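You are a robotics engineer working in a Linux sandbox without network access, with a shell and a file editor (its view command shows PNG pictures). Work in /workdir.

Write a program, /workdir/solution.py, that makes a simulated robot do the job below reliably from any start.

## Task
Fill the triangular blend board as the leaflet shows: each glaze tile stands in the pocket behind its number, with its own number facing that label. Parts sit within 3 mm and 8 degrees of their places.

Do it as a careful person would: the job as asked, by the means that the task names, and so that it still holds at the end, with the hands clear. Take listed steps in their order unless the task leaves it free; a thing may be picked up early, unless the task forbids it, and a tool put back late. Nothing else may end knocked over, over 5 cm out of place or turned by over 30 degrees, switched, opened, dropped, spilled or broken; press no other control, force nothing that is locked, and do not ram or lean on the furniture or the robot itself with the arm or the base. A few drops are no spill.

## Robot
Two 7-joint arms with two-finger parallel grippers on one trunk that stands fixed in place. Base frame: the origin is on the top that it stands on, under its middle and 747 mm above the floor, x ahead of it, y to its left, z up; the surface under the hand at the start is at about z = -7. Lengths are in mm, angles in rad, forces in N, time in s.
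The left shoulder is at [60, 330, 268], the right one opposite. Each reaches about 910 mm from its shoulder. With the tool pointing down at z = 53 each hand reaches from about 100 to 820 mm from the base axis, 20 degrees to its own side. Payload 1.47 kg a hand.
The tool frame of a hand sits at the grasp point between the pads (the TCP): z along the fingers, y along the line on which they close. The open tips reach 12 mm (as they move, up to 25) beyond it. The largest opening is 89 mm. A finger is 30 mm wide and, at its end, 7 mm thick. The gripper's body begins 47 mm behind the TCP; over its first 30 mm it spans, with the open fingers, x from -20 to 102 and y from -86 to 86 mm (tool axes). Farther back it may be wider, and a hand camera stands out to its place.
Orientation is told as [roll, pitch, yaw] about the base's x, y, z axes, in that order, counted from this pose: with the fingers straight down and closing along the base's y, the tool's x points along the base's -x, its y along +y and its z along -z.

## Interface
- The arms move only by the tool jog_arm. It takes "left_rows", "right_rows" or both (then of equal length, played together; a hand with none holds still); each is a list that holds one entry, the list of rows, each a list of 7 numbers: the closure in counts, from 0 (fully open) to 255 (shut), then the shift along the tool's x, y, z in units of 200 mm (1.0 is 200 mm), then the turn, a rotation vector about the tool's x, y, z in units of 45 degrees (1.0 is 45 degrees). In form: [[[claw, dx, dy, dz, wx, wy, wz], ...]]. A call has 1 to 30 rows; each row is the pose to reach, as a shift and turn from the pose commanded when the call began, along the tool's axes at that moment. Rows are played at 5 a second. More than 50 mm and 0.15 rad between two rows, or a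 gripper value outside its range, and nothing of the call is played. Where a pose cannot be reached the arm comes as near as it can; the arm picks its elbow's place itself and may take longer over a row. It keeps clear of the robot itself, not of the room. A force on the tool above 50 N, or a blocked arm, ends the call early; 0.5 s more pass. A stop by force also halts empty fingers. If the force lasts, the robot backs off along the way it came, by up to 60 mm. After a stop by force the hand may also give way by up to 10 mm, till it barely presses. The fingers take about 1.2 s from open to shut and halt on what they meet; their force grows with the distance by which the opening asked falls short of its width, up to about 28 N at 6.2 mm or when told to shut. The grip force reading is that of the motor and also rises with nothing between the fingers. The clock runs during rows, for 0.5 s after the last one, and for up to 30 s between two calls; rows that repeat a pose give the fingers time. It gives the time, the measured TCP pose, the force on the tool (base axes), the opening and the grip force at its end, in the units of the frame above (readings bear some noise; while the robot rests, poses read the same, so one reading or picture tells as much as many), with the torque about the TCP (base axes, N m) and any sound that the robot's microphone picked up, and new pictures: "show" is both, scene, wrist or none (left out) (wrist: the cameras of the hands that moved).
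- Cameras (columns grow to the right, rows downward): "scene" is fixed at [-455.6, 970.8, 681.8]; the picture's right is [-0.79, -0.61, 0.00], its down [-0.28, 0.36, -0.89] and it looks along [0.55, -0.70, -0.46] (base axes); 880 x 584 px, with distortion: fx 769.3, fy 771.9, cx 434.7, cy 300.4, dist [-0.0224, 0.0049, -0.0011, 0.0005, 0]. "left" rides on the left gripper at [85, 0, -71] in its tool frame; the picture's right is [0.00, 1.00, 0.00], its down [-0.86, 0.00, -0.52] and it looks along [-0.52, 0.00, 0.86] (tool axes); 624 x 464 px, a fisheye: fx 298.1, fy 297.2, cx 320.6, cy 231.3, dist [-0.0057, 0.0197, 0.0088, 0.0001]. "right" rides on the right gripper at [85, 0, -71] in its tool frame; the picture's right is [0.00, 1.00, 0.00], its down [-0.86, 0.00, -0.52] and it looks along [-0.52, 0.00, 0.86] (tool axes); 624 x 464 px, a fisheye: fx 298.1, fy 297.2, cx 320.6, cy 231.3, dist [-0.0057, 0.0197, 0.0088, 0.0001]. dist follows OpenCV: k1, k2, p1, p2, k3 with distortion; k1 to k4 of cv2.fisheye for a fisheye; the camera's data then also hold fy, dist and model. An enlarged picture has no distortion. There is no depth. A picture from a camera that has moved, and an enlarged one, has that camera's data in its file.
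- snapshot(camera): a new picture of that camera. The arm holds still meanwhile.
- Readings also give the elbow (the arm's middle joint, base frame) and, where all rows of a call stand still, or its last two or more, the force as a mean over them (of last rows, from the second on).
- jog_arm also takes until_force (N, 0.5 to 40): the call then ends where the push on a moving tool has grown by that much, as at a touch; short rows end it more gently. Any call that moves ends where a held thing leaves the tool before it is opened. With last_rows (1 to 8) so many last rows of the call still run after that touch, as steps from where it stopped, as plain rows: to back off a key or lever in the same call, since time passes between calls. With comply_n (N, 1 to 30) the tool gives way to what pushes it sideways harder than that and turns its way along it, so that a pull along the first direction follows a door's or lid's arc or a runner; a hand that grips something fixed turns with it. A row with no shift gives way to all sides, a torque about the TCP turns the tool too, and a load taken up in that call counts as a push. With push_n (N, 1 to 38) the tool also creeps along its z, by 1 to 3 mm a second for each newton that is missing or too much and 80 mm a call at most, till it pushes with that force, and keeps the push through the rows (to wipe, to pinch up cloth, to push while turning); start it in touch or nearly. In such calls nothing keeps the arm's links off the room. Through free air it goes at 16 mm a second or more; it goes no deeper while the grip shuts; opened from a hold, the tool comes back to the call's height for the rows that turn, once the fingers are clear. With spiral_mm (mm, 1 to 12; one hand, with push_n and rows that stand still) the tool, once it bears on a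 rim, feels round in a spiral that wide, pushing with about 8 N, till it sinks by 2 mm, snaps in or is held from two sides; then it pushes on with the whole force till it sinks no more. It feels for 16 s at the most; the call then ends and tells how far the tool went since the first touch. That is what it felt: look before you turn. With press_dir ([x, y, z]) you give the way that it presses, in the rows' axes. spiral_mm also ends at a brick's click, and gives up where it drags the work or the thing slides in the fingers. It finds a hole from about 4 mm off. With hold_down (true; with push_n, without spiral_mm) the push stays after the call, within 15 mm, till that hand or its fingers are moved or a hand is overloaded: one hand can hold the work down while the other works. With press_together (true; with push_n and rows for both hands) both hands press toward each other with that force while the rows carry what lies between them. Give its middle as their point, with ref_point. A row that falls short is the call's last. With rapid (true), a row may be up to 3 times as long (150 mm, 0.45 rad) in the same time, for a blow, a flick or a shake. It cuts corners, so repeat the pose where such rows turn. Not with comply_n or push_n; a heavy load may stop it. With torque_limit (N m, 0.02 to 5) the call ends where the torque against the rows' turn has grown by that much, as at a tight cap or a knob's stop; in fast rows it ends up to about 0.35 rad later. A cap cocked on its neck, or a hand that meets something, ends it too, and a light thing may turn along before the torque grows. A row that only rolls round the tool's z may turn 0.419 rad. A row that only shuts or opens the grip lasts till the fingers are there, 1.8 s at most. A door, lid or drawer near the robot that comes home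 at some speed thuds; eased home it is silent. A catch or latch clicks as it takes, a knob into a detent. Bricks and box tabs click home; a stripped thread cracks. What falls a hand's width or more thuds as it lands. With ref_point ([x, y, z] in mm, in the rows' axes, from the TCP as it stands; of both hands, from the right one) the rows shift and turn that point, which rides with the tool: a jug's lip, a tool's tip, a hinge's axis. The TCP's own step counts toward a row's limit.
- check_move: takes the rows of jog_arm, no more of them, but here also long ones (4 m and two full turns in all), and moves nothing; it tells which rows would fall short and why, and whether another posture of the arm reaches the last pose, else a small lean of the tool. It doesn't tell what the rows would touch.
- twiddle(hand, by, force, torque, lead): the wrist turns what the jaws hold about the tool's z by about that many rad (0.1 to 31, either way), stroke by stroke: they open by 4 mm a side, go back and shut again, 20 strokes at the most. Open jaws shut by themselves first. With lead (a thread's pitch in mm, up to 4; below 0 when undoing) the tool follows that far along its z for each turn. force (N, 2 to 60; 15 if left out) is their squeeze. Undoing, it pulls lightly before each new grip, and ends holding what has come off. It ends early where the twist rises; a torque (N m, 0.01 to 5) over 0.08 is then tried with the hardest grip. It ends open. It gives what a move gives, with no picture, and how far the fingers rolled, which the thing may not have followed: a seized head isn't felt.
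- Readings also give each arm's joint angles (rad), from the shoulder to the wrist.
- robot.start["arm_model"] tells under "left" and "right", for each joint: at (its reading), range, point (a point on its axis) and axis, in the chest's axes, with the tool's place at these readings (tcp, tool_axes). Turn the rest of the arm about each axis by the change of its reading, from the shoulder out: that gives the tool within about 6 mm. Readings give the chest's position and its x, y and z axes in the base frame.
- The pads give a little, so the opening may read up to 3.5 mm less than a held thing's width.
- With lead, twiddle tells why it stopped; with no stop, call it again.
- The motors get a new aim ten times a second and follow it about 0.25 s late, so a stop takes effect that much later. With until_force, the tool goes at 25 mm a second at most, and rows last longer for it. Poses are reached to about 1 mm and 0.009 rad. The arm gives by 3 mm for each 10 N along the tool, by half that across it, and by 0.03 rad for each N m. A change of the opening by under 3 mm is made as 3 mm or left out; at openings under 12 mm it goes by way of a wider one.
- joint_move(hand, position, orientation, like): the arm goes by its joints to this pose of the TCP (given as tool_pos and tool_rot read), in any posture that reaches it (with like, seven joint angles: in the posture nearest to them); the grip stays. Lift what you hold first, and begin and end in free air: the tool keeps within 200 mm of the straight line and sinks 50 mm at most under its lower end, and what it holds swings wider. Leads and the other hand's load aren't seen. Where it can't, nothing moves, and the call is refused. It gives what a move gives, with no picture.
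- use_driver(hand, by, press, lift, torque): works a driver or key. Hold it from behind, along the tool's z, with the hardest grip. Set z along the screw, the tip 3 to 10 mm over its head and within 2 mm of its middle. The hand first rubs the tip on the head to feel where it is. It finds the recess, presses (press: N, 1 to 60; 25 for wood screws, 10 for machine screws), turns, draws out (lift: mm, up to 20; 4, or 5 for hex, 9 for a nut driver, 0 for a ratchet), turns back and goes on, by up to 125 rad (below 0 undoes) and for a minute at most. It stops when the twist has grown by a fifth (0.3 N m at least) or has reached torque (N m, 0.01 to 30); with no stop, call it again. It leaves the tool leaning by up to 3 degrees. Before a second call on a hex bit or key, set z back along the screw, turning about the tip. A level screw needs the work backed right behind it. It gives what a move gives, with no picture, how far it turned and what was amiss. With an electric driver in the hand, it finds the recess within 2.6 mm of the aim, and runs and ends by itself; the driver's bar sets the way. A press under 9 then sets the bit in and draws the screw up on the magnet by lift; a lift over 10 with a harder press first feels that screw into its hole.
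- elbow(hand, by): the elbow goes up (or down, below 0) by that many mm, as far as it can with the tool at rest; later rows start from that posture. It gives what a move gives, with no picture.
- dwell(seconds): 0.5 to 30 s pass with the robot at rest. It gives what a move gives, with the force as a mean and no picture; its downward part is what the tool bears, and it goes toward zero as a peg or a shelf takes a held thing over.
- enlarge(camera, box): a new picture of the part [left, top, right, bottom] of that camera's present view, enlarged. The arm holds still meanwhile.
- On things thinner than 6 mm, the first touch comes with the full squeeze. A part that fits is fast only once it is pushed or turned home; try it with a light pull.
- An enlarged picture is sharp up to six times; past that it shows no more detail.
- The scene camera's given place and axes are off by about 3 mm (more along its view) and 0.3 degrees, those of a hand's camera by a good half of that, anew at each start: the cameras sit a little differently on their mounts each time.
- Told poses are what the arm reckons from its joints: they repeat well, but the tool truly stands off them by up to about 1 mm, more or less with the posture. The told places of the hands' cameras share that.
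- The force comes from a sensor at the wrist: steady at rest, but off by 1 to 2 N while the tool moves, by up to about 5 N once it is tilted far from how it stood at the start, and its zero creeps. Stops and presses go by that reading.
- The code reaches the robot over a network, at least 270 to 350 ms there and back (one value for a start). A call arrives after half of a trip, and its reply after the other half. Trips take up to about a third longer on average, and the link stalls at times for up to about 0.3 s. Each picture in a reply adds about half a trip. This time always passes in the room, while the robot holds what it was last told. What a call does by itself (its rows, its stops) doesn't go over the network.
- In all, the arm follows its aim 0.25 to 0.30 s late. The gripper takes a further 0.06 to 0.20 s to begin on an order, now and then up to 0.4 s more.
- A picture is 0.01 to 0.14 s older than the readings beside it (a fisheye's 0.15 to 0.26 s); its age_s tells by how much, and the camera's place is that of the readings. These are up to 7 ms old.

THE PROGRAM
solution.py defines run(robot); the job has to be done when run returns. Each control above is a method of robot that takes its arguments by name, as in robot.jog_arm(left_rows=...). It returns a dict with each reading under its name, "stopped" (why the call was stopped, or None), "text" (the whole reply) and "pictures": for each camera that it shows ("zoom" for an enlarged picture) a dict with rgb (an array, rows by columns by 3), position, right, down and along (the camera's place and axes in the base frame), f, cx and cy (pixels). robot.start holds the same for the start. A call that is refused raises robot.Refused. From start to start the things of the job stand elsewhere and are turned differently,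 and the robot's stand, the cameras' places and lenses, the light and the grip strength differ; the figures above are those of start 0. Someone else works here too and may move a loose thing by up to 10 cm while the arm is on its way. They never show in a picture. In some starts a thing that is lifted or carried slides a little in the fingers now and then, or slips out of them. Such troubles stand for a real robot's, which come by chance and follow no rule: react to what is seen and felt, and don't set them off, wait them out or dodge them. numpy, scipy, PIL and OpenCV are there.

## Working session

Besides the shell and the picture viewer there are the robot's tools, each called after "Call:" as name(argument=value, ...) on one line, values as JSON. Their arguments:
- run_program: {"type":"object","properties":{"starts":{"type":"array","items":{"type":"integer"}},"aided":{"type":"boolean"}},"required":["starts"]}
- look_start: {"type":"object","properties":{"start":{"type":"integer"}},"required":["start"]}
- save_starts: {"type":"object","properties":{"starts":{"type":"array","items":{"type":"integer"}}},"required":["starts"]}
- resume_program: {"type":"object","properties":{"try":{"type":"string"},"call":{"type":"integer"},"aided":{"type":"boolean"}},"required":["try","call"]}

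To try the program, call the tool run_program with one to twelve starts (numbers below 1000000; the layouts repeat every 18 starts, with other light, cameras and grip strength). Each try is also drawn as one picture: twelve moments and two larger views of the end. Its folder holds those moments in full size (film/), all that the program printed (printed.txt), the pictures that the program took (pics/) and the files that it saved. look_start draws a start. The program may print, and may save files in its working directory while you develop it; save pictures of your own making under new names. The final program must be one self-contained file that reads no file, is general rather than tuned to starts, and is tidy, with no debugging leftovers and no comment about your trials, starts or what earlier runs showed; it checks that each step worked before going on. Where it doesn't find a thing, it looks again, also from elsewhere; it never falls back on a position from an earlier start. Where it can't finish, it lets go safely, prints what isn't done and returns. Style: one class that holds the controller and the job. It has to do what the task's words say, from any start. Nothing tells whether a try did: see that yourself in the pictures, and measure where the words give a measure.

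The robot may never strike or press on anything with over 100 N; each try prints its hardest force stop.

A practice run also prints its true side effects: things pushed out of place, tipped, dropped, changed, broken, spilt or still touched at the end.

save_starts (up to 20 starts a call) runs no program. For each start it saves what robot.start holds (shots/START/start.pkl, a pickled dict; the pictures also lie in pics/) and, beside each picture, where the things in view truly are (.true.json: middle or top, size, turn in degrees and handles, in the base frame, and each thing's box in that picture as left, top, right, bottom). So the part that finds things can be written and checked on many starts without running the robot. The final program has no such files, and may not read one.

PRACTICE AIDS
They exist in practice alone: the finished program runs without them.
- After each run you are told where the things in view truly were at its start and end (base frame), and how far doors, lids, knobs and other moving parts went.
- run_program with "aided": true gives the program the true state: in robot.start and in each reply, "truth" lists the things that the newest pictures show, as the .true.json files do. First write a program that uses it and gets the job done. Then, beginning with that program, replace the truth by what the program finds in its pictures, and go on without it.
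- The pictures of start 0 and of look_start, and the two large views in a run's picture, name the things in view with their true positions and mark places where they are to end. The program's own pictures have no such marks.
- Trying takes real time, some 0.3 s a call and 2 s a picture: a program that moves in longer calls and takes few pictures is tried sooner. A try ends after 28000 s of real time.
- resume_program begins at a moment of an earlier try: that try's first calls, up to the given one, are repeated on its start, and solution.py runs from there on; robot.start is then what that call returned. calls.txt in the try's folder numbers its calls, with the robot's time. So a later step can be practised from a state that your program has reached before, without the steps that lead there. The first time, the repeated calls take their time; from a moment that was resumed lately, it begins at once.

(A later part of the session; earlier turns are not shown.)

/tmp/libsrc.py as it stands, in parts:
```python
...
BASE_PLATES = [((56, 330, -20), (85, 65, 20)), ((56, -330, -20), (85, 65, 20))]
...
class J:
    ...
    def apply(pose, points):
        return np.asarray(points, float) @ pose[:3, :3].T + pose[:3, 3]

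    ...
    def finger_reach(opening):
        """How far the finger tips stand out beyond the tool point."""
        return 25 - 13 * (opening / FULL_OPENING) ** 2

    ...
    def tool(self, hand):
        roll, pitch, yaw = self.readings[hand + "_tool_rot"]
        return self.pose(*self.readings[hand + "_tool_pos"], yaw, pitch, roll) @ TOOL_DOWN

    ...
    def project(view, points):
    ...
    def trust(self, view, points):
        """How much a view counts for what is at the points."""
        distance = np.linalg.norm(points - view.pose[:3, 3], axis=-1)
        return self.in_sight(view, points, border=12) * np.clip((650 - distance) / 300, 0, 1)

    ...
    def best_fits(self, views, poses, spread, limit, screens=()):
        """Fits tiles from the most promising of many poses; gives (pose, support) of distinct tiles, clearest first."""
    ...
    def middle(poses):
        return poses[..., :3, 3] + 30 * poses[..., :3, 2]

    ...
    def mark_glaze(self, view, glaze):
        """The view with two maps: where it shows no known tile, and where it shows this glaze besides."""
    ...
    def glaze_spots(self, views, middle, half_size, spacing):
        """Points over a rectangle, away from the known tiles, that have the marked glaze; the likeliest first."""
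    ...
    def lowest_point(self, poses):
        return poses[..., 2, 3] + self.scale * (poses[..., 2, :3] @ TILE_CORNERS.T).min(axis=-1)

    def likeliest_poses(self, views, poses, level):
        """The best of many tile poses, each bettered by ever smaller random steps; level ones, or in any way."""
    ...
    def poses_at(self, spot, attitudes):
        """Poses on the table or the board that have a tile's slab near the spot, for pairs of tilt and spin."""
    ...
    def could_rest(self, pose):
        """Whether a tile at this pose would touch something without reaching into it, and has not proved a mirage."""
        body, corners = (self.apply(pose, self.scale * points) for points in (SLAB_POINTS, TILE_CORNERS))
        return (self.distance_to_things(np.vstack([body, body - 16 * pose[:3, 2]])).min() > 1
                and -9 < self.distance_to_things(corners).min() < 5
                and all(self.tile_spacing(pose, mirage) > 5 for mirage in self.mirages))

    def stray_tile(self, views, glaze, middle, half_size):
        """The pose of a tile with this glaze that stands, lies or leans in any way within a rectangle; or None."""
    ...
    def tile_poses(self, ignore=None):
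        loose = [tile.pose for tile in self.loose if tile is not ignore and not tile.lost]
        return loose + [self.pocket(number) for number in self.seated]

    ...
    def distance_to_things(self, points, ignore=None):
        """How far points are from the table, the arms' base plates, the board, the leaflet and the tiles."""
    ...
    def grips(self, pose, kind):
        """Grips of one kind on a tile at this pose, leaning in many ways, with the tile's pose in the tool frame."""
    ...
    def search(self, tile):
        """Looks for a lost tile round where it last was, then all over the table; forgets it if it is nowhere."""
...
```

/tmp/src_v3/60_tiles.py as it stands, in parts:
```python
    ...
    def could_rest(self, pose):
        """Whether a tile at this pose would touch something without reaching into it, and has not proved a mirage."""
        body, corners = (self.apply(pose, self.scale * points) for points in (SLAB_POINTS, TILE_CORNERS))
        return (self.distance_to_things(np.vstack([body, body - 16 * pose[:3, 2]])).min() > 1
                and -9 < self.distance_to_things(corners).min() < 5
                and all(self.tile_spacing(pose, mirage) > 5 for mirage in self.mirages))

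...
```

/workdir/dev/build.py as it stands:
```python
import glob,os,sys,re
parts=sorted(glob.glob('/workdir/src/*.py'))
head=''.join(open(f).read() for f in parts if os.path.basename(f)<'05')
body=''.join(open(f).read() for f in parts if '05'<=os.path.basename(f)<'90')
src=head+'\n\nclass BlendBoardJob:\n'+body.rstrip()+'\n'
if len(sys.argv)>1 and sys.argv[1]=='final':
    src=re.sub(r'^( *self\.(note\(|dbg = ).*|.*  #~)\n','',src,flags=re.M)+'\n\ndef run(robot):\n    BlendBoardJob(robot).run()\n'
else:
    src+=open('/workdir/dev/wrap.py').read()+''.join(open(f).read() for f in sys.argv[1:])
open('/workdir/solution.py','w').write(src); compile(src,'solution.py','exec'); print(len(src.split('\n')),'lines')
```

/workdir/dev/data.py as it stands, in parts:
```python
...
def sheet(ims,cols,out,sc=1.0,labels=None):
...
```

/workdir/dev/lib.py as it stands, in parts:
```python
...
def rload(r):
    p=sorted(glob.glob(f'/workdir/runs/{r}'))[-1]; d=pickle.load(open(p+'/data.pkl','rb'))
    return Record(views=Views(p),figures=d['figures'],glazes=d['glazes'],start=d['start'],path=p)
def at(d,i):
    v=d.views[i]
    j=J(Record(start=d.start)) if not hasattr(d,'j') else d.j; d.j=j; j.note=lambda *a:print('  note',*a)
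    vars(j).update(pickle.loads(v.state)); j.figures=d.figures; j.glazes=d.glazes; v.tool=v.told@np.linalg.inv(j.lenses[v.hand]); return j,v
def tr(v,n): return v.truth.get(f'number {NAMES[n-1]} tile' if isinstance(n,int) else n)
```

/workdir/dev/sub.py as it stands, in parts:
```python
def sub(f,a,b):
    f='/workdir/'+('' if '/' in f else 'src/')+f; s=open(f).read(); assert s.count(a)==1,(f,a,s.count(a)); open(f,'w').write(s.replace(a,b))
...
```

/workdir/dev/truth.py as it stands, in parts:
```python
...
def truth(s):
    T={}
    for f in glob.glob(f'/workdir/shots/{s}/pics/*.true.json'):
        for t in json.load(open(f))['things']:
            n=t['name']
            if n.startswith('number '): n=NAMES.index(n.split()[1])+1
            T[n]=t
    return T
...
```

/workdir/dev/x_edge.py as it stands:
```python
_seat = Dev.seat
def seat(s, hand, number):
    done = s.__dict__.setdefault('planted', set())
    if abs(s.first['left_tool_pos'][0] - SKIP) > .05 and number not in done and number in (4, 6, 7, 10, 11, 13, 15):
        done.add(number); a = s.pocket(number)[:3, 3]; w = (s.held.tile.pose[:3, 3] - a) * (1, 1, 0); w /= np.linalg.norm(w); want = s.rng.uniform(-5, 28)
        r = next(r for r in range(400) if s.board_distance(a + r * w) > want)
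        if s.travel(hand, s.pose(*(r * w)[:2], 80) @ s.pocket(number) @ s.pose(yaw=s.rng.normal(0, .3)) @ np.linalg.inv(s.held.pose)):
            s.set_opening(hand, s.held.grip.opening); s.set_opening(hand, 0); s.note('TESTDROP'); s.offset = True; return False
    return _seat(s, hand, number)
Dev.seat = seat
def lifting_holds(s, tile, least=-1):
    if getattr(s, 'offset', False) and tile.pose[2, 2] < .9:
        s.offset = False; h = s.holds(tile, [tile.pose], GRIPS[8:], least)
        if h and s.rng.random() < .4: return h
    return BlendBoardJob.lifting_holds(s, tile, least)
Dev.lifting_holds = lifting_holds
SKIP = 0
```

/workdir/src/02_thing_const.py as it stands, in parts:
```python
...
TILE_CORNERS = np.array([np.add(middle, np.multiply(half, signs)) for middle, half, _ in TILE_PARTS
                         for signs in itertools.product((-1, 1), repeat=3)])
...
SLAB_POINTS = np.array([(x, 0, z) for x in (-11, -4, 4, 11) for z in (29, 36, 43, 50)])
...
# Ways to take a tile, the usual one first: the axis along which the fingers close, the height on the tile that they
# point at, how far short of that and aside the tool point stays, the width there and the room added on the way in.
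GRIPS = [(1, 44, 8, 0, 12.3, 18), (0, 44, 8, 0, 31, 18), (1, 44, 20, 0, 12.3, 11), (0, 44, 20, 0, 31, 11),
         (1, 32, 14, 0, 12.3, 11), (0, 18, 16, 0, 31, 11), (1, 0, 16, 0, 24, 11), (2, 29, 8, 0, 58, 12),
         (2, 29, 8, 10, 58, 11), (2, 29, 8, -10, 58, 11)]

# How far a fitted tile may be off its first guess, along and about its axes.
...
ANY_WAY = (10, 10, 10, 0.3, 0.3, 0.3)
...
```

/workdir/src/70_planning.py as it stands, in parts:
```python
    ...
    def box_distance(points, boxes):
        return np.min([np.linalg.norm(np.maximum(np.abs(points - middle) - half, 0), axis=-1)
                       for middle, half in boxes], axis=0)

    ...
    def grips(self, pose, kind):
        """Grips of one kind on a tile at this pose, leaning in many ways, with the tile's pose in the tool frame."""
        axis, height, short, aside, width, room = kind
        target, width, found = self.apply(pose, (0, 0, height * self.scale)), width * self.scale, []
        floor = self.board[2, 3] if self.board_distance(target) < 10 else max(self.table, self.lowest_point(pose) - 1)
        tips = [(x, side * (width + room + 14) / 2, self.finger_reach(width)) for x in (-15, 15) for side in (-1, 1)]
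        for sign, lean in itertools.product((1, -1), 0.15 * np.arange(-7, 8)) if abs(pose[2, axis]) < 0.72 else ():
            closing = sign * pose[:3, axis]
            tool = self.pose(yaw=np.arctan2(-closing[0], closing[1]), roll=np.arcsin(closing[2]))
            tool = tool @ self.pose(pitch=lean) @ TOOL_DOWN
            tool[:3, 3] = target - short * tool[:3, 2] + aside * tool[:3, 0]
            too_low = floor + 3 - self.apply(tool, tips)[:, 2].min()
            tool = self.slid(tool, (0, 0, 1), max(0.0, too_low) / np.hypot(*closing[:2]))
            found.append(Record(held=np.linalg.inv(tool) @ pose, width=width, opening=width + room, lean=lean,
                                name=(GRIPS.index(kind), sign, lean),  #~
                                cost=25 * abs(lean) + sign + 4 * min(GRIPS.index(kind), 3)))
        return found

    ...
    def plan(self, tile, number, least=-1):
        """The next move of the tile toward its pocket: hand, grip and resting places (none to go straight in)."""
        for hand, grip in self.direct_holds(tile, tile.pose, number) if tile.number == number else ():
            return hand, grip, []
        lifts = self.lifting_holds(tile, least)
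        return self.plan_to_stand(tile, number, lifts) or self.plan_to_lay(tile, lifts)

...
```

```bash
cd /workdir/dev && cat > t_33.py <<'E'
from lib import *
d=rload('033_start0'); idx=list(range(39,44)); j,v=at(d,idx[-1]); V=[d.views[i] for i in idx]
t=tr(v,4); print(t, j.table, j.scale); c=np.array(t['centre'])
ims=[cv2.getRectSubPix(w.rgb,(260,260),tuple(j.project(w,c))) for w in V]
print([ (j.project(w,c).round(), j.trust(w,c[None])) for w in V])
sheet(ims,5,'/tmp/a.png')
M=[j.mark_glaze(w,j.glazes[4]) for w in V]
print(np.array(j.glaze_spots(M,(165.9,-141.4),(170,170),18))[:12])
E
python3 t_33.py
```

```text
{'name': 'number four tile', 'centre': [142.0, -272.0, 9.0], 'size': [34.0, 25.0, 62.0], 'yaw': 41.0, 'tilt': 91, 'foot_top_z': [-8.0, 27.0]} -4.3032317482375575 1.0524382260695848
[(array([324., 545.]), array([1.])), (array([127., 466.]), array([1.])), (array([316., 546.]), array([1.])), (array([133., 118.]), array([1.])), (array([578., 194.]), array([1.]))]
[[ 135.9 -276.4   19.7]
 [ 135.9 -296.4    9.7]
 [ 135.9 -256.4   39.7]
 [ 115.9 -281.4   24.7]
 [ 115.9 -261.4   44.7]
 [ 155.9 -271.4   34.7]
 [ 130.9 -236.4   54.7]
 [ 155.9 -296.4   -0.3]
 [ 330.9 -211.4   39.7]
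 [ 150.9 -236.4   64.7]
 [ 250.9 -246.4   54.7]
 [ 190.9 -286.4   74.7]]
```

View /tmp/a.png

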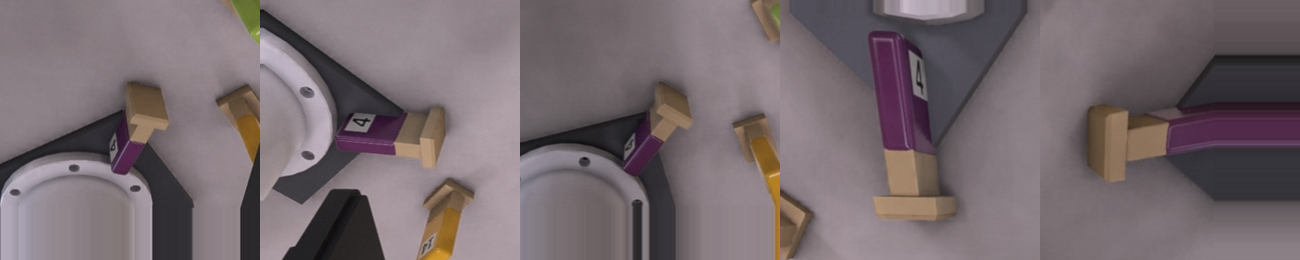

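```bash
cd /workdir/dev && cat >> t_33.py <<'E'
print([(k,t.get('foot_top_z')) for k,t in v.truth.items()][:8])
p=j.stray_tile(V,j.glazes[4],c[:2],(40,40)); print(p)
poses=np.vstack([j.poses_at(s,[(np.pi/2,0)]) for s in j.glaze_spots(M,c[:2],(40,40),18)[:2]])
poses=j.likeliest_poses(M,poses,True)
for pose,s in j.best_fits(M,poses,ANY_WAY,6,j.tile_poses()):
    body, corners = (j.apply(pose, j.scale * points) for points in (SLAB_POINTS, TILE_CORNERS))
    print(j.middle(pose),s,j.could_rest(pose),j.distance_to_things(np.vstack([body, body - 16 * pose[:3, 2]])).min(), j.distance_to_things(corners).min(), j.lowest_point(pose))
E
python3 t_33.py | tail -14; cat t_101.py; cat ../src/30_motion.py
```

```text
 [ 150.9 -236.4   64.7]
 [ 250.9 -246.4   54.7]
 [ 190.9 -286.4   74.7]]
[('number one tile', [16.0, 78.0]), ('number two tile', [16.0, 78.0]), ('number three tile', [16.0, 78.0]), ('number four tile', [-8.0, 27.0]), ('number five tile', [-7.0, 56.0]), ('number six tile', [-7.0, 56.0]), ('number seven tile', [-7.0, 55.0]), ('number eight tile', [-7.0, 54.0])]
  note spot
  note spot
  note spot
  note spot
  note spot
  note spot
  note spot
  note stray []
None
[ 143.86 -270.74   11.6 ] 0.648936170212766 False 0.0 -1.4273292606270243 -5.730561008864582
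from t_mc import *
import t_mc
def setup2(seed):
    R=np.random.default_rng(seed); j,T=f(11); n=12; j.table=-9; j.note=lambda *a:None; j.working='left'
    j.seated=set(range(1,n)); j.glazes={k:np.ones(3) for k in NUMBERS}
    for k in (13,14,15): j.add_tile(j.pose(*T[k]['centre'][:2],j.table,np.radians(T[k]['yaw'])),np.ones(3),k)
    if seed==0: p=j.pose(85,416,0,np.radians(-104))@j.pose(roll=ON_FACE)@j.pose(z=-30)
    else:
        att=[j.pose(roll=ON_FACE),j.pose(pitch=np.pi/2),np.eye(4)][R.choice(3,p=[.45,.45,.1])]; b=R.uniform(-1.9,1.9); y=R.uniform(0,6.28)
        for r in range(70,200):
            p=j.pose(60+r*np.cos(b),330+r*np.sin(b),0,y)@att@j.pose(z=-30)
            C=j.apply(p,j.scale*np.array([(x,yy,z) for x in np.linspace(-16,16,5) for z in np.linspace(0,58,9) for yy in ((-12,12) if z<8 else (-6,6))]))
            if j.box_distance(C*[1,1,0],BASE_PLATES).min()>0: break
    p=j.raised(p,j.table-j.lowest_point(p))
    return j,n,j.add_tile(p,np.ones(3),n)
t_mc.setup=setup2
if __name__=='__main__':
    with Pool(2) as P:
        for i,(ok,l,k) in enumerate(P.imap(one,range(80))):
            if not ok or i==0 or k>3: print(ok,l,flush=True)
    # ---------------------------------------------------------------- motion

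    def tool(self, hand):
        roll, pitch, yaw = self.readings[hand + "_tool_rot"]
        return self.pose(*self.readings[hand + "_tool_pos"], yaw, pitch, roll) @ TOOL_DOWN

    def command(self, control, **arguments):
        """Calls a control that moves an arm and keeps its readings; False if the call is refused or stopped."""
        try:
            self.readings = control(**arguments)
        except self.robot.Refused:
            return False
        return not self.readings["stopped"]

    def rows(self, hand, poses):
        """Tool poses as rows for the hand as it stands."""
        steps = np.linalg.inv(self.tool(hand)) @ np.asarray(poses)
        turns = Rotation.from_matrix(steps[:, :3, :3]).as_rotvec()
        for before, turn in zip(turns, turns[1:]):
            long_way = turn * (1 - 2 * np.pi / max(np.linalg.norm(turn), 1e-9))
            if np.linalg.norm(long_way - before) < np.linalg.norm(turn - before):
                turn[:] = long_way
        claw = np.full(len(steps), round(255 * (1 - self.opening[hand] / FULL_OPENING)))
        return {hand + "_rows": [np.c_[claw, steps[:, :3, 3] / 200, turns / (np.pi / 4)].tolist()]}

    def line(self, start, goal, step=40.0):
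        """Poses on the straight way from start to goal, close enough together to be rows."""
        distance, angle = self.gap(start, goal)
        shares = np.linspace(0, 1, int(max(distance / step, angle / 0.13)) + 2)[1:, None]
        turn = Rotation.from_matrix(start[:3, :3].T @ goal[:3, :3]).as_rotvec()
        poses = np.tile(np.eye(4), (len(shares), 1, 1))
        poses[:, :3, :3] = start[:3, :3] @ Rotation.from_rotvec(shares * turn).as_matrix()
        poses[:, :3, 3] = start[:3, 3] + shares * (goal[:3, 3] - start[:3, 3])
        return list(poses)

    def follow(self, hand, path, step=40.0, **options):
        """Moves the hand through poses; False if the robot stopped it on the way."""
        path = list(path)
        while path:
            poses, last = [], self.tool(hand)
            while path and len(poses) < 30 and self.gap(self.tool(hand), last)[1] < 2.7:
                last = self.line(last, path[0], step)[0]
                poses.append(last)
                if np.allclose(last, path[0], atol=1e-6):
                    path.pop(0)
            done = self.command(self.robot.jog_arm, **self.rows(hand, poses), **options)
            if not done or self.gap(self.tool(hand), poses[-1])[0] > 15:
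                return False
        return True

    def in_reach(self, hand, path):
        """Asks the robot whether the hand can follow the path from where it is."""
        picks = np.unique(np.linspace(0, len(path) - 1, min(len(path), 30)).round().astype(int))
        try:
            return "fall short" not in self.robot.check_move(**self.rows(hand, [path[i] for i in picks]))["text"]
        except self.robot.Refused:
            return False

    def set_opening(self, hand, opening):
        self.opening[hand] = opening
        self.follow(hand, [self.tool(hand)])

    def route(self, hand, start, wrist_angle, goal, height):
        """A path that rises to the height, swings round the shoulder the way the wrist can turn, and sinks."""
        arm = self.arms[hand]
        ends = []
        for pose, joint in ((start, wrist_angle), (goal, self.postures(hand, [goal])[0][0, 6])):
            wrist = (pose[:3, 3] - 247 * pose[:3, 2] - arm.shoulder)[:2]
            heading = np.arctan2(-pose[0, 1], pose[1, 1])
            twist = arm.side * (np.arctan2(wrist[1], wrist[0]) - heading) - np.pi
            ends.append([*wrist, max(pose[2, 3], height), joint + self.wrap(twist - joint),
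                         np.arctan2(pose[2, 0], -pose[2, 2])])
        (a, b), shares = np.array(ends), np.linspace(0, 1, 121)
        radii, bearings = np.hypot([a[0], b[0]], [a[1], b[1]]), np.arctan2([a[1], b[1]], [a[0], b[0]])
        swing = min(1.0, max(abs(b[3] - a[3]), 2 * abs(bearings[1] - bearings[0])) / 1.5)
        across = []
        for share in shares:
            x, y, z, twist, lean = a + share * (b - a)
            middle = swing * min(1.0, 4 * share, 4 - 4 * share)
            radius = max(np.hypot(x, y), radii.min() + middle * max(0.0, 270 - radii.min()))
            bearing = np.arctan2(y, x) if np.ptp(bearings) < 2 else bearings[0] + share * np.diff(bearings)[0]
            lean -= middle * (lean - np.clip(lean, -0.1, 0.3))
            pose = self.pose(0, 0, z, bearing - arm.side * (twist + np.pi), lean) @ TOOL_DOWN
            wrist = arm.shoulder[:2] + radius * np.array([np.cos(bearing), np.sin(bearing)])
            pose[:2, 3] = wrist + 247 * pose[:2, 2]
            across.append(pose)
        path = self.line(start, across[0])
        for pose, following in zip(across[1:], across[2:]):
            distance, angle = self.gap(path[-1], following)
            if distance > 40 or angle > 0.13:
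                path.append(pose)
        return path + [across[-1]] + self.line(across[-1], goal)

    def clear_route(self, hand, goal):
        """A route to the goal that passes the leaflet and that the arm can follow as it stands; or None."""
        spheres = self.hand_spheres(self.opening[hand])
        for height in self.safe_height() + np.array([0, 80, 180]):
            path = self.route(hand, self.tool(hand), self.readings[hand + "_joint angles"][6], goal, height)
            room = [(self.leaflet_distance(self.apply(pose, spheres[:, :3])) - spheres[:, 3]).min() for pose in path]
            if min(room) >= min(12, room[0] - 2, room[-1] - 2) and self.in_reach(hand, path):
                return path
        return None

    def travel(self, hand, goal):
        """Takes the hand over the tiles to the goal, if need be by a detour; False if it does not get there."""
        path = self.clear_route(hand, goal)
        for detour in (self.home_pose(hand), self.raised(goal, HIGH_UP - goal[2, 3])):
            if path is None:
                self.note("detour", hand, goal[:3, 3])
                self.rise(hand, HIGH_UP)
                if self.tool(hand)[2, 3] > self.safe_height() + 40 and self.swing(hand, detour):
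                    path = self.clear_route(hand, goal)
        return path is not None and self.follow(hand, path) and self.gap(self.tool(hand), goal)[0] < 5

    def settle(self, hand, goal):
        """Goes to a goal nearby from a little aside, since the joints stick in very short moves."""
        return self.follow(hand, [self.pose(2.5, 2.5, 2) @ goal] * 2 + [goal], step=20)

    def rise(self, hand, height):
        """Lifts the hand straight up to the height, or as far as the arm lets it. Where the robot itself is in the
        way at once, it goes at a slant, away from the nearer shoulder."""
        start = self.tool(hand)
        if height - start[2, 3] < 3:
            return True
        away, _ = self.from_shoulder(start)
        for share, aside in ((1, 0), (0.6, 0), (0.3, 0), (0.3, 50), (0.1, 50)):
            goal = self.pose(*aside * away[:2], share * (height - start[2, 3])) @ start
            if self.in_reach(hand, self.line(start, goal)):
                return self.follow(hand, [goal])
        return False

    def raise_elbow(self, hand):
        """Brings the arm back to the elbow-up posture that the plans assume."""
        if abs(self.readings[hand + "_joint angles"][2]) > 0.3:
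            self.command(self.robot.elbow, hand=hand, by=200)

    def park(self, hand):
        self.rise(hand, self.safe_height())
        self.travel(hand, self.home_pose(hand))
        if not (self.swing(hand, self.parking_pose(hand)) or self.travel(hand, self.parking_pose(hand))):
            raise RuntimeError(f"the {hand} arm cannot be moved out of the way")

    def use(self, hand):
        """Lets this hand work, with the other one parked."""
        if self.working != hand:
            if self.working:
                self.park(self.working)
            self.working = hand
            self.swing(hand, self.home_pose(hand))

    def safe_height(self):
        """The tool height at which a held tile passes over the tiles on the board."""
        return self.table + (BOARD_HEIGHT + 2 * TILE_HEIGHT) * self.scale + 8

    def swing(self, hand, goal):
        """Goes by the joints into the elbow-up posture at a goal high above the table."""
        angles, _ = self.postures(hand, [goal])
        orientation = Rotation.from_matrix((goal @ TOOL_DOWN)[:3, :3]).as_euler("xyz")
        return self.command(self.robot.joint_move, hand=hand, position=goal[:3, 3].tolist(),
                            orientation=orientation.tolist(), like=angles[0].tolist())

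    def home_pose(self, hand):
        return self.survey_pose(hand, 0.0, 330, HIGH_UP)

    def survey_pose(self, hand, bearing, radius, height):
        arm = self.arms[hand]
        x, y = arm.shoulder[:2] + radius * np.array([np.cos(bearing), arm.side * np.sin(bearing)])
        return self.pose(x, y, height, arm.side * (bearing + np.pi / 2), 0.3) @ TOOL_DOWN
```

```bash
cd /workdir/dev && cat > /tmp/t.py <<'E'
import sys; sys.path.insert(0,'/workdir/dev')
from lib import *
d=rload('033_start0'); idx=[40,42]; j,v=at(d,43); V=[d.views[i] for i in idx]
c=np.array([142,-272,9.])
sheet([cv2.resize(cv2.getRectSubPix(w.rgb,(220,220),tuple(j.project(w,c))),None,fx=2.5,fy=2.5,interpolation=cv2.INTER_CUBIC) for w in V],2,'/tmp/a.png')
E
python3 /tmp/t.py; ls ../runs | grep start101; grep -v "^$" ../runs/*_start101/calls.txt | grep -i -E "stop|force" | cut -c1-200 | head -5; grep -n "BASE_PLATES" ../src/*
```

```text
022_start101
024_start101
../src/01_robot_const.py:3:# BASE_PLATES are boxes (middle, half size), and the grippers keep out of the spheres FOOT_BULGES.
../src/01_robot_const.py:19:BASE_PLATES = [((56, 330, -20), (85, 65, 20)), ((56, -330, -20), (85, 65, 20))]
../src/70_planning.py:23:        distance = np.min([points[..., 2] - self.table, self.box_distance(points, BASE_PLATES),
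```

View /tmp/a.png

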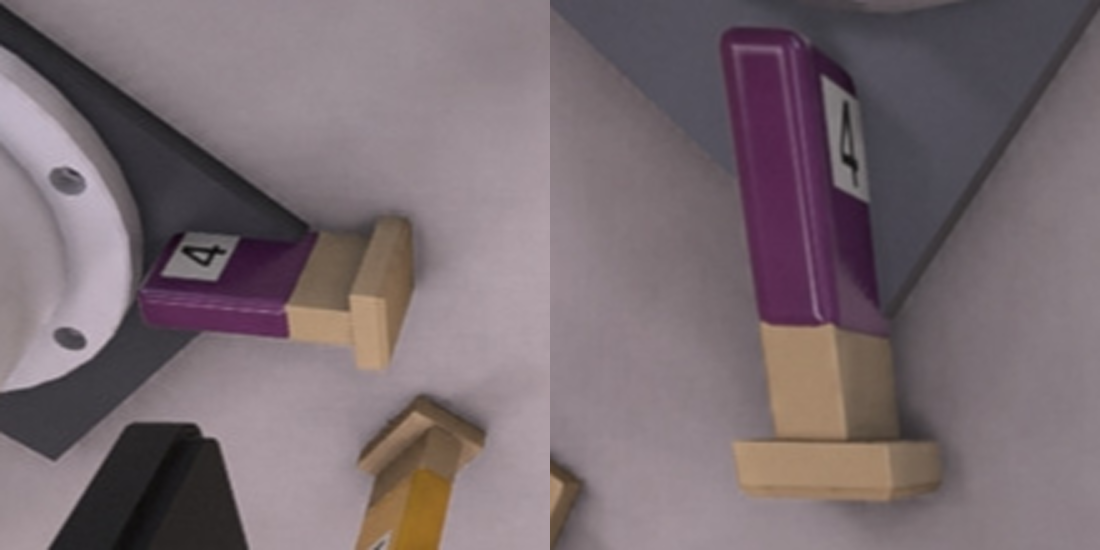

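```bash
cd /workdir && cat dev/sub.py; cat src/20_arms.py | sed -n 60,118p; cat dev/t_edge.py; cat dev/t_mc.py
```

```text
def sub(f,a,b):
    f='/workdir/'+('' if '/' in f else 'src/')+f; s=open(f).read(); assert s.count(a)==1,(f,a,s.count(a)); open(f,'w').write(s.replace(a,b))
def cut(f,a,b,new):
    f='/workdir/'+('' if '/' in f else 'src/')+f; s=open(f).read(); i=s.index(a); k=s.index(b,i) if b else len(s); open(f,'w').write(s[:i]+new+s[k:])
        """How far the finger tips stand out beyond the tool point."""
        return 25 - 13 * (opening / FULL_OPENING) ** 2

    def hand_spheres(self, opening):
        """Fingers, knuckles, body and camera as spheres in the tool frame."""
        half, reach = opening / 2, self.finger_reach(opening)
        side = [(x, half + 4, reach - z, 4.5) for x in (-11, 0, 11) for z in (4, 13)]
        side += [(x, half + 6, reach - z, 7) for x in (-8, 8) for z in (24, 36)]
        side += [(0, half + 16, reach - 50, 14), (0, 52 + half / 3, -55, 18), (0, 18, -83, 37), (0, 12, -120, 38)]
        side = np.array(side)
        return np.vstack([side, side * [1, -1, 1, 1], [(85, 0, -77, 21), (62, 0, -100, 13)]])

    def body(self, hand, angles, opening):
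        """The spheres of an arm and its hand for rows of joint angles, and the link that owns each."""
        arm = self.arms[hand]
        grip = self.hand_spheres(opening)
        spheres = np.vstack([arm.spheres, np.c_[self.apply(arm.tool, grip[:, :3]), grip[:, 3]]])
        owner = np.r_[arm.owner, [7] * len(grip)]
        frames = self.link_frames(arm, np.atleast_2d(angles))[:, owner]
        centres = np.einsum("nsab,sb->nsa", frames[..., :3, :3], spheres[:, :3]) + frames[..., :3, 3]
        return centres, spheres[:, 3], owner

    @staticmethod
    def sphere_gap(a, a_radii, b, b_radii):
        square = (a ** 2).sum(-1)[..., None] + (b ** 2).sum(-1)[..., None, :] - 2 * a @ np.swapaxes(b, -1, -2)
        return (np.sqrt(np.maximum(square, 0)) - a_radii[:, None] - b_radii).min(axis=(-1, -2))

    def clearance(self, hand, poses, opening, ignore=None):
        """For tool poses: how far the arm stays from the robot, and how far the hand from the things."""
        angles, reached = self.postures(hand, poses)
        centres, radii, owner = self.body(hand, angles, opening)
        other = self.other(hand)
        (fixed,), fixed_radii, _ = self.body(other, self.parking_angles[other], FULL_OPENING)
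        fixed, fixed_radii = np.vstack([fixed, self.trunk[:, :3]]), np.r_[fixed_radii + 20, self.trunk[:, 3]]
        far, near, moving, gripper = owner >= 5, owner <= 2, owner >= 2, np.flatnonzero(owner == 7)[:-2]
        robot = np.min([self.sphere_gap(centres[:, far], radii[far], centres[:, near], radii[near] + 11),
                        self.sphere_gap(centres[:, moving], radii[moving], fixed, fixed_radii),
                        self.sphere_gap(centres[:, gripper], radii[gripper], *FOOT_BULGES),
                        80 * (self.arms[hand].limits[6, 1] - np.abs(angles[:, 6]))], axis=0)
        things = (self.distance_to_things(centres[:, far], ignore) - radii[far]).min(axis=1)
        return np.where(reached, robot, -100.0), things

    @staticmethod
    def other(hand):
        return "left" if hand == "right" else "right"

    def from_shoulder(self, poses):
        """The level direction in which poses lie from the nearer shoulder, and how far."""
        left, right = (self.arms[hand].shoulder for hand in HANDS)
        way = (poses[..., :3, 3] - np.where(poses[..., 1:2, 3] > 0, left, right)) * (1, 1, 0)
        distance = np.linalg.norm(way, axis=-1, keepdims=True)
        return way / distance, distance

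    def parking_pose(self, hand):
        arm = self.arms[hand]
        bearing = -2.2 * arm.side
        x, y = arm.shoulder[:2] + 450 * np.array([np.cos(bearing), np.sin(bearing)])
        return self.pose(x, y, HIGH_UP, bearing + np.pi) @ TOOL_DOWN

from t_mc import *
import t_mc,lib
if len(sys.argv)>2: lib.GRIPS+=eval(sys.argv[2])
PTS=np.array([(x,yy,z) for x in np.linspace(-16,16,5) for z in np.linspace(0,58,9) for yy in ((-12,12) if z<8 else (-6,6))])
def setup2(seed):
    R=np.random.default_rng(seed); j,T=f(seed%18); n=int(R.integers(1,16)); j.note=lambda *a:None; j.working='left'
    j.seated=set(range(1,n)); j.glazes={k:np.ones(3) for k in NUMBERS}
    for k in range(n+1,16): j.add_tile(j.pose(*T[k]['centre'][:2],j.table,np.radians(T[k]['yaw'])),np.ones(3),k)
    for _ in range(100):
        att=[j.pose(roll=ON_FACE),j.pose(pitch=np.pi/2),np.eye(4)][R.choice(3,p=[.45,.45,.1])]; y=R.uniform(0,6.28); gp=max(0,R.uniform(-10,10))
        a=j.pocket(n)[:2,3]; w=T[n]['centre'][:2]-a+R.normal(0,40,2); w/=np.linalg.norm(w)
        for r in range(20,400):
            p=j.pose(*a+r*w,0,y)@att@j.pose(z=-30); C=j.apply(p,j.scale*PTS)
            if j.board_distance(C).min()>gp: break
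        p=j.raised(p,j.table-j.lowest_point(p)); C=j.apply(p,j.scale*PTS)
        if all(j.tile_distance(q,C).min()>.5 for q in j.tile_poses()) and j.leaflet_distance(C).min()>0: break
    return j,n,j.add_tile(p,np.ones(3),n)
t_mc.setup=setup2
if __name__=='__main__':
    with Pool(2) as P:
        for i,(ok,l,k) in enumerate(P.imap(one,eval(sys.argv[1]))):
            if not ok or k>4 or len(sys.argv)>2: print(ok,l,flush=True)
from lay import *
from multiprocessing import Pool
def setup(seed):
    R=np.random.default_rng(seed); j,T=f(seed%18); j.note=lambda *a:None; j.working='left'
    n=int(R.integers(1,16)); tiles=[Record(number=k,pose=j.pose(*T[k]['centre'][:2],j.table,np.radians(T[k]['yaw']))) for k in NUMBERS]; j.loose=[]; j.seated=set(range(1,n)); j.glazes={k:np.ones(3) for k in NUMBERS}
    for t in tiles[n:]: j.add_tile(t.pose,np.ones(3),t.number)
    a=tiles[n-1].pose[:3,3]; b=j.pocket(n)[:3,3]
    for _ in range(1000):
        c=a+(b-a)*(0 if R.random()<.6 else R.random())+R.normal(0,35,3)
        att=[j.pose(roll=ON_FACE),j.pose(pitch=np.pi/2),np.eye(4),j.pose(pitch=np.pi)][R.choice(4,p=[.42,.42,.13,.03])]
        p=j.pose(*c,R.uniform(0,6.28))@att@j.pose(z=-30); C=j.apply(p,j.scale*TILE_CORNERS); bd=j.board_distance(C)
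        if bd.min()<0<bd.max()+3: continue
        p=j.raised(p,(j.table if bd.min()>0 else j.board[2,3])-j.lowest_point(p)); C=j.apply(p,j.scale*np.vstack([TILE_CORNERS,SLAB_POINTS]))
        if j.in_work_area(C).all() and all(j.tile_distance(q,C).min()>.5 and j.tile_distance(p,j.apply(q,j.scale*TILE_CORNERS)).min()>.5 for q in j.tile_poses()): break
    return j,n,j.add_tile(p,np.ones(3),n)
def one(seed):
    j,n,t=setup(seed); p=t.pose; L=[]; t0=time.time()
    def move(tile,number,hand,grip,places):
        L.append(f"{tile.number}{hand[0]}{grip.name[0]}{'P' if not places else 'S' if places[0][2,2]>.9 else 'L'}")
        if places: tile.pose=j.raised(places[0],j.table-j.lowest_point(places[0]))
        else: j.forget(tile); j.seated.add(number)
    j.move=move
    for k in range(8):
        if n in j.seated or not j.step(n): break
    return n in j.seated,f"{seed} t{n} {j.middle(p).round()} {p[2,:3].round(1)} bd {j.board_distance(j.middle(p)):.0f} ld {j.leaflet_distance(j.middle(p)):.0f} {' '.join(L)} {time.time()-t0:.0f}s",len(L)
if __name__=='__main__':
    import collections; c=collections.Counter()
    with Pool(2) as P:
        for ok,l,k in P.imap(one,eval(sys.argv[1])):
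            c[ok,k]+=1
            if not ok or k>4: print(ok,l,flush=True)
    print(sorted(c.items()))
```

```bash
cd /workdir/dev && cat > t_ov.py <<'E'
from lib import *
import re
for r in ('033_start2','033_start0','033_start4'):
    d=rload(r); last=None
    for line in open(d.path+'/log.txt'):
        m=re.search(r'view (\d+) ',line)
        if m:
            if last:
                j,v=at(d,int(m[1])); kind,sign,lean,pos=last; last=None
                C=[t.pose for t in j.loose]+j.mirages
                P=[p for p in C if np.linalg.norm(p[:3,3]-pos)<.1]
                if P:
                    for g in j.grips(P[0],GRIPS[kind]):
                        if g.name[1]==sign and abs(g.lean-lean)<.01:
                            z=j.apply(g.held,(0,0,GRIPS[kind][1]*j.scale))
                            print(r,kind,sign,lean,P[0][2,:3],'target',z,'overlap',j.finger_reach(g.width)-z[2]+np.abs(g.held[2,:3])@(12,3,10))
        m=re.search(r'plan \d+ \S+ False \w+ (\d+) (-?1) (\S+) \[(.*?)\]',line)
        if m: last=int(m[1]),int(m[2]),float(m[3]),np.array(m[4].split(),float)
E
python3 t_ov.py
```

```text
033_start2 8 -1 0.0 [-0.33  0.76  0.56] target [-10.     0.    49.27] overlap -21.839886029037967
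033_start2 9 -1 0.0 [ 0.11  0.99 -0.08] target [10.   -0.   18.56] overlap 5.704723765122985
033_start4 9 -1 0.0 [ 0.02  0.75 -0.66] target [10.    0.   30.58] overlap -7.318942252377477
033_start4 2 -1 0.0 [-0.  0.  1.] target [ 0.  0. 20.] overlap 14.770159213847606
```

```bash
cd /workdir/dev && python3 - <<'E'
from sub import *
sub('70_planning.py','''            found.append(Record(held=np.linalg.inv(tool) @ pose, width=width, opening=width + room, lean=lean,
                                name=(GRIPS.index(kind), sign, lean),  #~
                                cost=25 * abs(lean) + sign + 4 * min(GRIPS.index(kind), 3)))
''','''            held = np.linalg.inv(tool) @ pose
            if (target - tool[:3, 3]) @ tool[:3, 2] - np.abs(held[2, :3]) @ GRIP_PATCH < self.finger_reach(width):
                found.append(Record(held=held, width=width, opening=width + room, lean=lean,
                                    name=(GRIPS.index(kind), sign, lean),  #~
                                    cost=25 * abs(lean) + sign + 4 * min(GRIPS.index(kind), 3)))
''')
sub('02_thing_const.py','''(2, 29, 8, 0, 58, 12),
         (2, 29, 8, 10, 58, 11), (2, 29, 8, -10, 58, 11)]
''','''(2, 29, 8, 0, 59, 11),
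         (2, 29, 8, 10, 59, 10), (2, 29, 8, -10, 59, 10)]
GRIP_PATCH = (11, 2, 9)
''')
sub('02_thing_const.py','''the room added on the way in.
''','''the room added on the way in.
# The finger tips have to reach the box of half size GRIP_PATCH round the point that they aim at.
''')
sub('60_tiles.py','''        """Whether a tile at this pose would touch something without reaching into it, and has not proved a mirage."""
        body, corners = (self.apply(pose, self.scale * points) for points in (SLAB_POINTS, TILE_CORNERS))
        return (self.distance_to_things(np.vstack([body, body - 16 * pose[:3, 2]])).min() > 1
''','''        """Whether a tile at this pose would touch something, take up no other thing's room and is no known mirage."""
        slab, corners = (self.apply(pose, self.scale * points) for points in (SLAB_POINTS, TILE_CORNERS))
        body = np.vstack([slab, slab - 16 * pose[:3, 2]])
        return (all(self.distance_to_things(body) >= np.minimum(1, self.box_distance(body, BASE_PLATES)))
''')
E
cat >> t_33.py <<'E'
p=j.stray_tile(V,j.glazes[4],(165.9,-141.4),(170,170))
if p is not None:
    t=[t for t in j.loose if t.lost][0]; t.pose=p; t.lost=False; t.number=None
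    q=j.plan(t,4); print(q and (q[0],q[1].name,q[2][0][:3]))
E
python3 t_33.py | tail -8; nproc; time python3 t_edge.py "range(200)"; time python3 t_mc.py "range(200)"; python3 t_120.py | tail -4
```

```text
  note spot
  note spot
  note spot
  note spot
  note stray [([144.0, -271.0, 11.0], 0.82)]
('left', (6, 1, np.float64(-0.15)), array([[  0.  ,   0.59,   0.81, 405.79],
       [ -0.  ,   0.81,  -0.59, 207.27],
       [ -1.  ,   0.  ,   0.  ,  12.54]]))
2
[((True, 1), 25), ((True, 2), 97), ((True, 3), 78)]
   right (9, 1, np.float64(0.3)) [[68.26  2.46]]
('right', (8, -1, np.float64(0.0)), array([[  0.  ,  -0.86,   0.52, 134.55],
       [  0.  ,   0.52,   0.86,  27.22],
       [ -1.  ,   0.  ,   0.  ,  14.14]]))
real	2m53.167s
user	5m10.981s
sys	0m27.152s

real	2m32.013s
user	4m36.362s
sys	0m21.229s
```

```bash
cd /workdir && python3 dev/build.py dev/x_edge.py
```

```text
1715 lines
```

Call:
run_program(starts=[0,2,5,9], aided=true)

```text
start 0: the program ran to its end; ended at 1863 s after 928 calls; force stops 0; side effects: none; picture: runs/034_start0/film.png
truly, at the start (base frame, mm): number one tile middle [321.0, 283.0, 24.0], turned -89.0 degrees; number two tile middle [58.0, -190.0, 24.0], turned -64.0 degrees; number three tile middle [373.0, 230.0, 24.0], turned -72.0 degrees; number four tile middle [148.0, -166.0, 24.0], turned -55.0 degrees; number five tile middle [272.0, 361.0, 24.0], turned -67.0 degrees; number six tile middle [398.0, -157.0, 24.0], turned -109.0 degrees; number seven tile middle [240.0, 308.0, 24.0], turned 70.0 degrees; number eight tile middle [454.0, 270.0, 24.0], turned -118.0 degrees; number nine tile middle [459.0, 346.0, 23.0], turned -179.0 degrees; number ten tile middle [249.0, -212.0, 23.0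], turned -75.0 degrees; number eleven tile middle [346.0, -254.0, 24.0], turned -56.0 degrees; number twelve tile middle [308.0, 458.0, 24.0], turned -92.0 degrees; number thirteen tile middle [242.0, 457.0, 24.0], turned -67.0 degrees; number fourteen tile middle [216.0, -307.0, 24.0], turned -84.0 degrees; number fifteen tile middle [336.0, -183.0, 24.0], turned -121.0 degrees; blend board middle [334.0, 49.0, 8.0], turned -96.0 degrees
truly, at the end (base frame, mm): number one tile middle [444.0, 37.0, 47.0], turned -96.0 degrees; number two tile middle [395.0, 74.0, 47.0], turned -96.0 degrees; number three tile middle [388.0, 12.0, 47.0], turned -97.0 degrees; number four tile middle [345.0, 109.0, 47.0], turned -96.0 degrees; number five tile middle [338.0, 49.0, 47.0], turned -97.0 degrees; number six tile middle [331.0, -12.0, 47.0], turned -96.0 degrees; number seven tile middle [295.0, 145.0, 47.0], turned -96.0 degrees; number eight tile middle [287.0, 85.0, 47.0], turned -96.0 degrees; number nine tile middle [282.0, 24.0, 47.0], turned -96.0 degrees; number ten tile middle [275.0, -37.0, 47.0], turned -97.0 degrees; number eleven tile middle [245.0, 182.0, 48.0], turned -97.0 degrees; number twelve tile middle [238.0, 122.0, 47.0], turned -96.0 degrees; number thirteen tile middle [231.0, 60.0, 47.0], turned -96.0 degrees; number fourteen tile middle [225.0, 0.0, 47.0], turned -96.0 degrees; number fifteen tile middle [218.0, -61.0, 48.0], turned -96.0 degrees; blend board middle [334.0, 49.0, 8.0], turned -96.0 degrees
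A tile has slipped out of the fingers.
A tile has slipped out of the fingers.
A tile has slipped out of the fingers.
A tile has slipped out of the fingers.
A tile has slipped out of the fingers.
A tile has slipped out of the fingers.
A tile has slipped out of the fingers.
All tiles are in their pockets.

start 2: the program ran to its end; ended at 1826 s after 945 calls; force stops 0; side effects: none; picture: runs/034_start2/film.png
truly, at the start (base frame, mm): number one tile middle [367.0, 283.0, 18.0], turned -86.0 degrees; number two tile middle [158.0, -209.0, 18.0], turned -56.0 degrees; number three tile middle [416.0, 248.0, 18.0], turned -97.0 degrees; number four tile middle [224.0, -200.0, 19.0], turned -50.0 degrees; number five tile middle [245.0, 352.0, 19.0], turned -84.0 degrees; number six tile middle [414.0, -133.0, 19.0], turned -99.0 degrees; number seven tile middle [313.0, 319.0, 18.0], turned -103.0 degrees; number eight tile middle [476.0, 303.0, 18.0], turned -126.0 degrees; number nine tile middle [385.0, 360.0, 18.0], turned -129.0 degrees; number ten tile middle [451.0, -261.0, 18.0], turned -163.0 degrees; number eleven tile middle [517.0, -198.0, 19.0], turned -59.0 degrees; number twelve tile middle [217.0, 417.0, 18.0], turned -84.0 degrees; number thirteen tile middle [364.0, 444.0, 18.0], turned 58.0 degrees; number fourteen tile middle [293.0, -234.0, 19.0], turned -158.0 degrees; number fifteen tile middle [364.0, -193.0, 19.0], turned -88.0 degrees; blend board middle [383.0, 57.0, 4.0], turned -92.0 degrees
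truly, at the end (base frame, mm): number one tile middle [484.0, 54.0, 39.0], turned -91.0 degrees; number two tile middle [436.0, 83.0, 39.0], turned -91.0 degrees; number three tile middle [435.0, 28.0, 39.0], turned -92.0 degrees; number four tile middle [388.0, 112.0, 40.0], turned -92.0 degrees; number five tile middle [386.0, 57.0, 40.0], turned -92.0 degrees; number six tile middle [386.0, 2.0, 40.0], turned -92.0 degrees; number seven tile middle [341.0, 141.0, 39.0], turned -91.0 degrees; number eight tile middle [339.0, 85.0, 39.0], turned -91.0 degrees; number nine tile middle [338.0, 31.0, 39.0], turned -91.0 degrees; number ten tile middle [337.0, -24.0, 39.0], turned -92.0 degrees; number eleven tile middle [292.0, 170.0, 40.0], turned -92.0 degrees; number twelve tile middle [291.0, 115.0, 39.0], turned -92.0 degrees; number thirteen tile middle [290.0, 59.0, 39.0], turned -92.0 degrees; number fourteen tile middle [288.0, 4.0, 40.0], turned -90.0 degrees; number fifteen tile middle [286.0, -51.0, 40.0], turned -92.0 degrees; blend board middle [383.0, 57.0, 4.0], turned -91.0 degrees
A tile has slipped out of the fingers.
A tile has slipped out of the fingers.
A tile has slipped out of the fingers.
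A tile has slipped out of the fingers.
A tile has slipped out of the fingers.
A tile has slipped out of the fingers.
A tile has slipped out of the fingers.
All tiles are in their pockets.

start 5: the program ran to its end; ended at 2076 s after 1051 calls; force stops 0; side effects: none; picture: runs/034_start5/film.png
truly, at the start (base frame, mm): number one tile middle [276.0, 281.0, 29.0], turned 19.0 degrees; number two tile middle [186.0, -259.0, 29.0], turned 75.0 degrees; number three tile middle [354.0, 265.0, 29.0], turned -68.0 degrees; number four tile middle [108.0, -135.0, 29.0], turned -52.0 degrees; number five tile middle [319.0, 416.0, 30.0], turned -86.0 degrees; number six tile middle [397.0, -156.0, 30.0], turned -80.0 degrees; number seven tile middle [184.0, 283.0, 29.0], turned -90.0 degrees; number eight tile middle [433.0, 362.0, 29.0], turned 12.0 degrees; number nine tile middle [368.0, 333.0, 29.0], turned -92.0 degrees; number ten tile middle [317.0, -236.0, 29.0], turned -47.0 degrees; number eleven tile middle [522.0, -175.0, 30.0], turned -86.0 degrees; number twelve tile middle [150.0, 403.0, 29.0], turned -123.0 degrees; number thirteen tile middle [213.0, 429.0, 29.0], turned -116.0 degrees; number fourteen tile middle [252.0, -175.0, 29.0], turned 39.0 degrees; number fifteen tile middle [342.0, -150.0, 30.0], turned -105.0 degrees; leaflet middle [619.0, 139.0, 125.0], turned -91.0 degrees
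truly, at the end (base frame, mm): number one tile middle [452.0, 68.0, 51.0], turned -86.0 degrees; number two tile middle [399.0, 95.0, 51.0], turned -85.0 degrees; number three tile middle [403.0, 36.0, 51.0], turned -87.0 degrees; number four tile middle [346.0, 120.0, 52.0], turned -86.0 degrees; number five tile middle [350.0, 62.0, 52.0], turned -86.0 degrees; number six tile middle [354.0, 4.0, 52.0], turned -86.0 degrees; number seven tile middle [294.0, 146.0, 51.0], turned -87.0 degrees; number eight tile middle [297.0, 88.0, 51.0], turned -87.0 degrees; number nine tile middle [301.0, 30.0, 51.0], turned -86.0 degrees; number ten tile middle [304.0, -28.0, 51.0], turned -86.0 degrees; number eleven tile middle [241.0, 172.0, 52.0], turned -86.0 degrees; number twelve tile middle [244.0, 114.0, 51.0], turned -86.0 degrees; number thirteen tile middle [248.0, 56.0, 51.0], turned -87.0 degrees; number fourteen tile middle [251.0, -2.0, 52.0], turned -86.0 degrees; number fifteen tile middle [254.0, -60.0, 52.0], turned -86.0 degrees; blend board middle [346.0, 62.0, 14.0], turned -86.0 degrees
A tile has slipped out of the fingers.
A tile has slipped out of the fingers.
A tile has slipped out of the fingers.
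A tile has slipped out of the fingers.
A tile has slipped out of the fingers.
A tile has slipped out of the fingers.
A tile has slipped out of the fingers.
A tile has slipped out of the fingers.
All tiles are in their pockets.

start 9: the program ran to its end; ended at 1967 s after 1025 calls; force stops 0; side effects: none; picture: runs/034_start9/film.png
truly, at the start (base frame, mm): number one tile middle [343.0, 280.0, 26.0], turned -99.0 degrees; number two tile middle [432.0, -308.0, 26.0], turned 176.0 degrees; number three tile middle [448.0, 261.0, 26.0], turned -84.0 degrees; number four tile middle [279.0, -175.0, 26.0], turned -104.0 degrees; number five tile middle [164.0, 366.0, 27.0], turned -72.0 degrees; number six tile middle [486.0, -109.0, 27.0], turned -84.0 degrees; number seven tile middle [119.0, 222.0, 26.0], turned -108.0 degrees; number eight tile middle [480.0, 325.0, 26.0], turned -52.0 degrees; number nine tile middle [241.0, 374.0, 26.0], turned -113.0 degrees; number ten tile middle [497.0, -232.0, 26.0], turned -122.0 degrees; number eleven tile middle [463.0, -162.0, 27.0], turned 168.0 degrees; number twelve tile middle [228.0, 423.0, 26.0], turned -83.0 degrees; number thirteen tile middle [245.0, 310.0, 26.0], turned -54.0 degrees; number fourteen tile middle [410.0, -198.0, 26.0], turned -99.0 degrees; number fifteen tile middle [378.0, -141.0, 27.0], turned -44.0 degrees; blend board middle [382.0, 68.0, 12.0], turned -84.0 degrees
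truly, at the end (base frame, mm): number one tile middle [482.0, 78.0, 47.0], turned -84.0 degrees; number two tile middle [431.0, 101.0, 47.0], turned -84.0 degrees; number three tile middle [436.0, 46.0, 47.0], turned -84.0 degrees; number four tile middle [380.0, 123.0, 47.0], turned -84.0 degrees; number five tile middle [386.0, 68.0, 47.0], turned -84.0 degrees; number six tile middle [391.0, 13.0, 47.0], turned -84.0 degrees; number seven tile middle [330.0, 145.0, 47.0], turned -84.0 degrees; number eight tile middle [335.0, 91.0, 47.0], turned -84.0 degrees; number nine tile middle [340.0, 36.0, 47.0], turned -84.0 degrees; number ten tile middle [345.0, -19.0, 47.0], turned -84.0 degrees; number eleven tile middle [279.0, 168.0, 48.0], turned -84.0 degrees; number twelve tile middle [284.0, 113.0, 47.0], turned -84.0 degrees; number thirteen tile middle [290.0, 58.0, 47.0], turned -84.0 degrees; number fourteen tile middle [295.0, 4.0, 47.0], turned -84.0 degrees; number fifteen tile middle [300.0, -51.0, 48.0], turned -84.0 degrees; blend board middle [382.0, 68.0, 12.0], turned -84.0 degrees
A tile has slipped out of the fingers.
A tile has slipped out of the fingers.
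A tile has slipped out of the fingers.
A tile has slipped out of the fingers.
A tile has slipped out of the fingers.
A tile has slipped out of the fingers.
A tile has slipped out of the fingers.
A tile has slipped out of the fingers.
All tiles are in their pockets.
```

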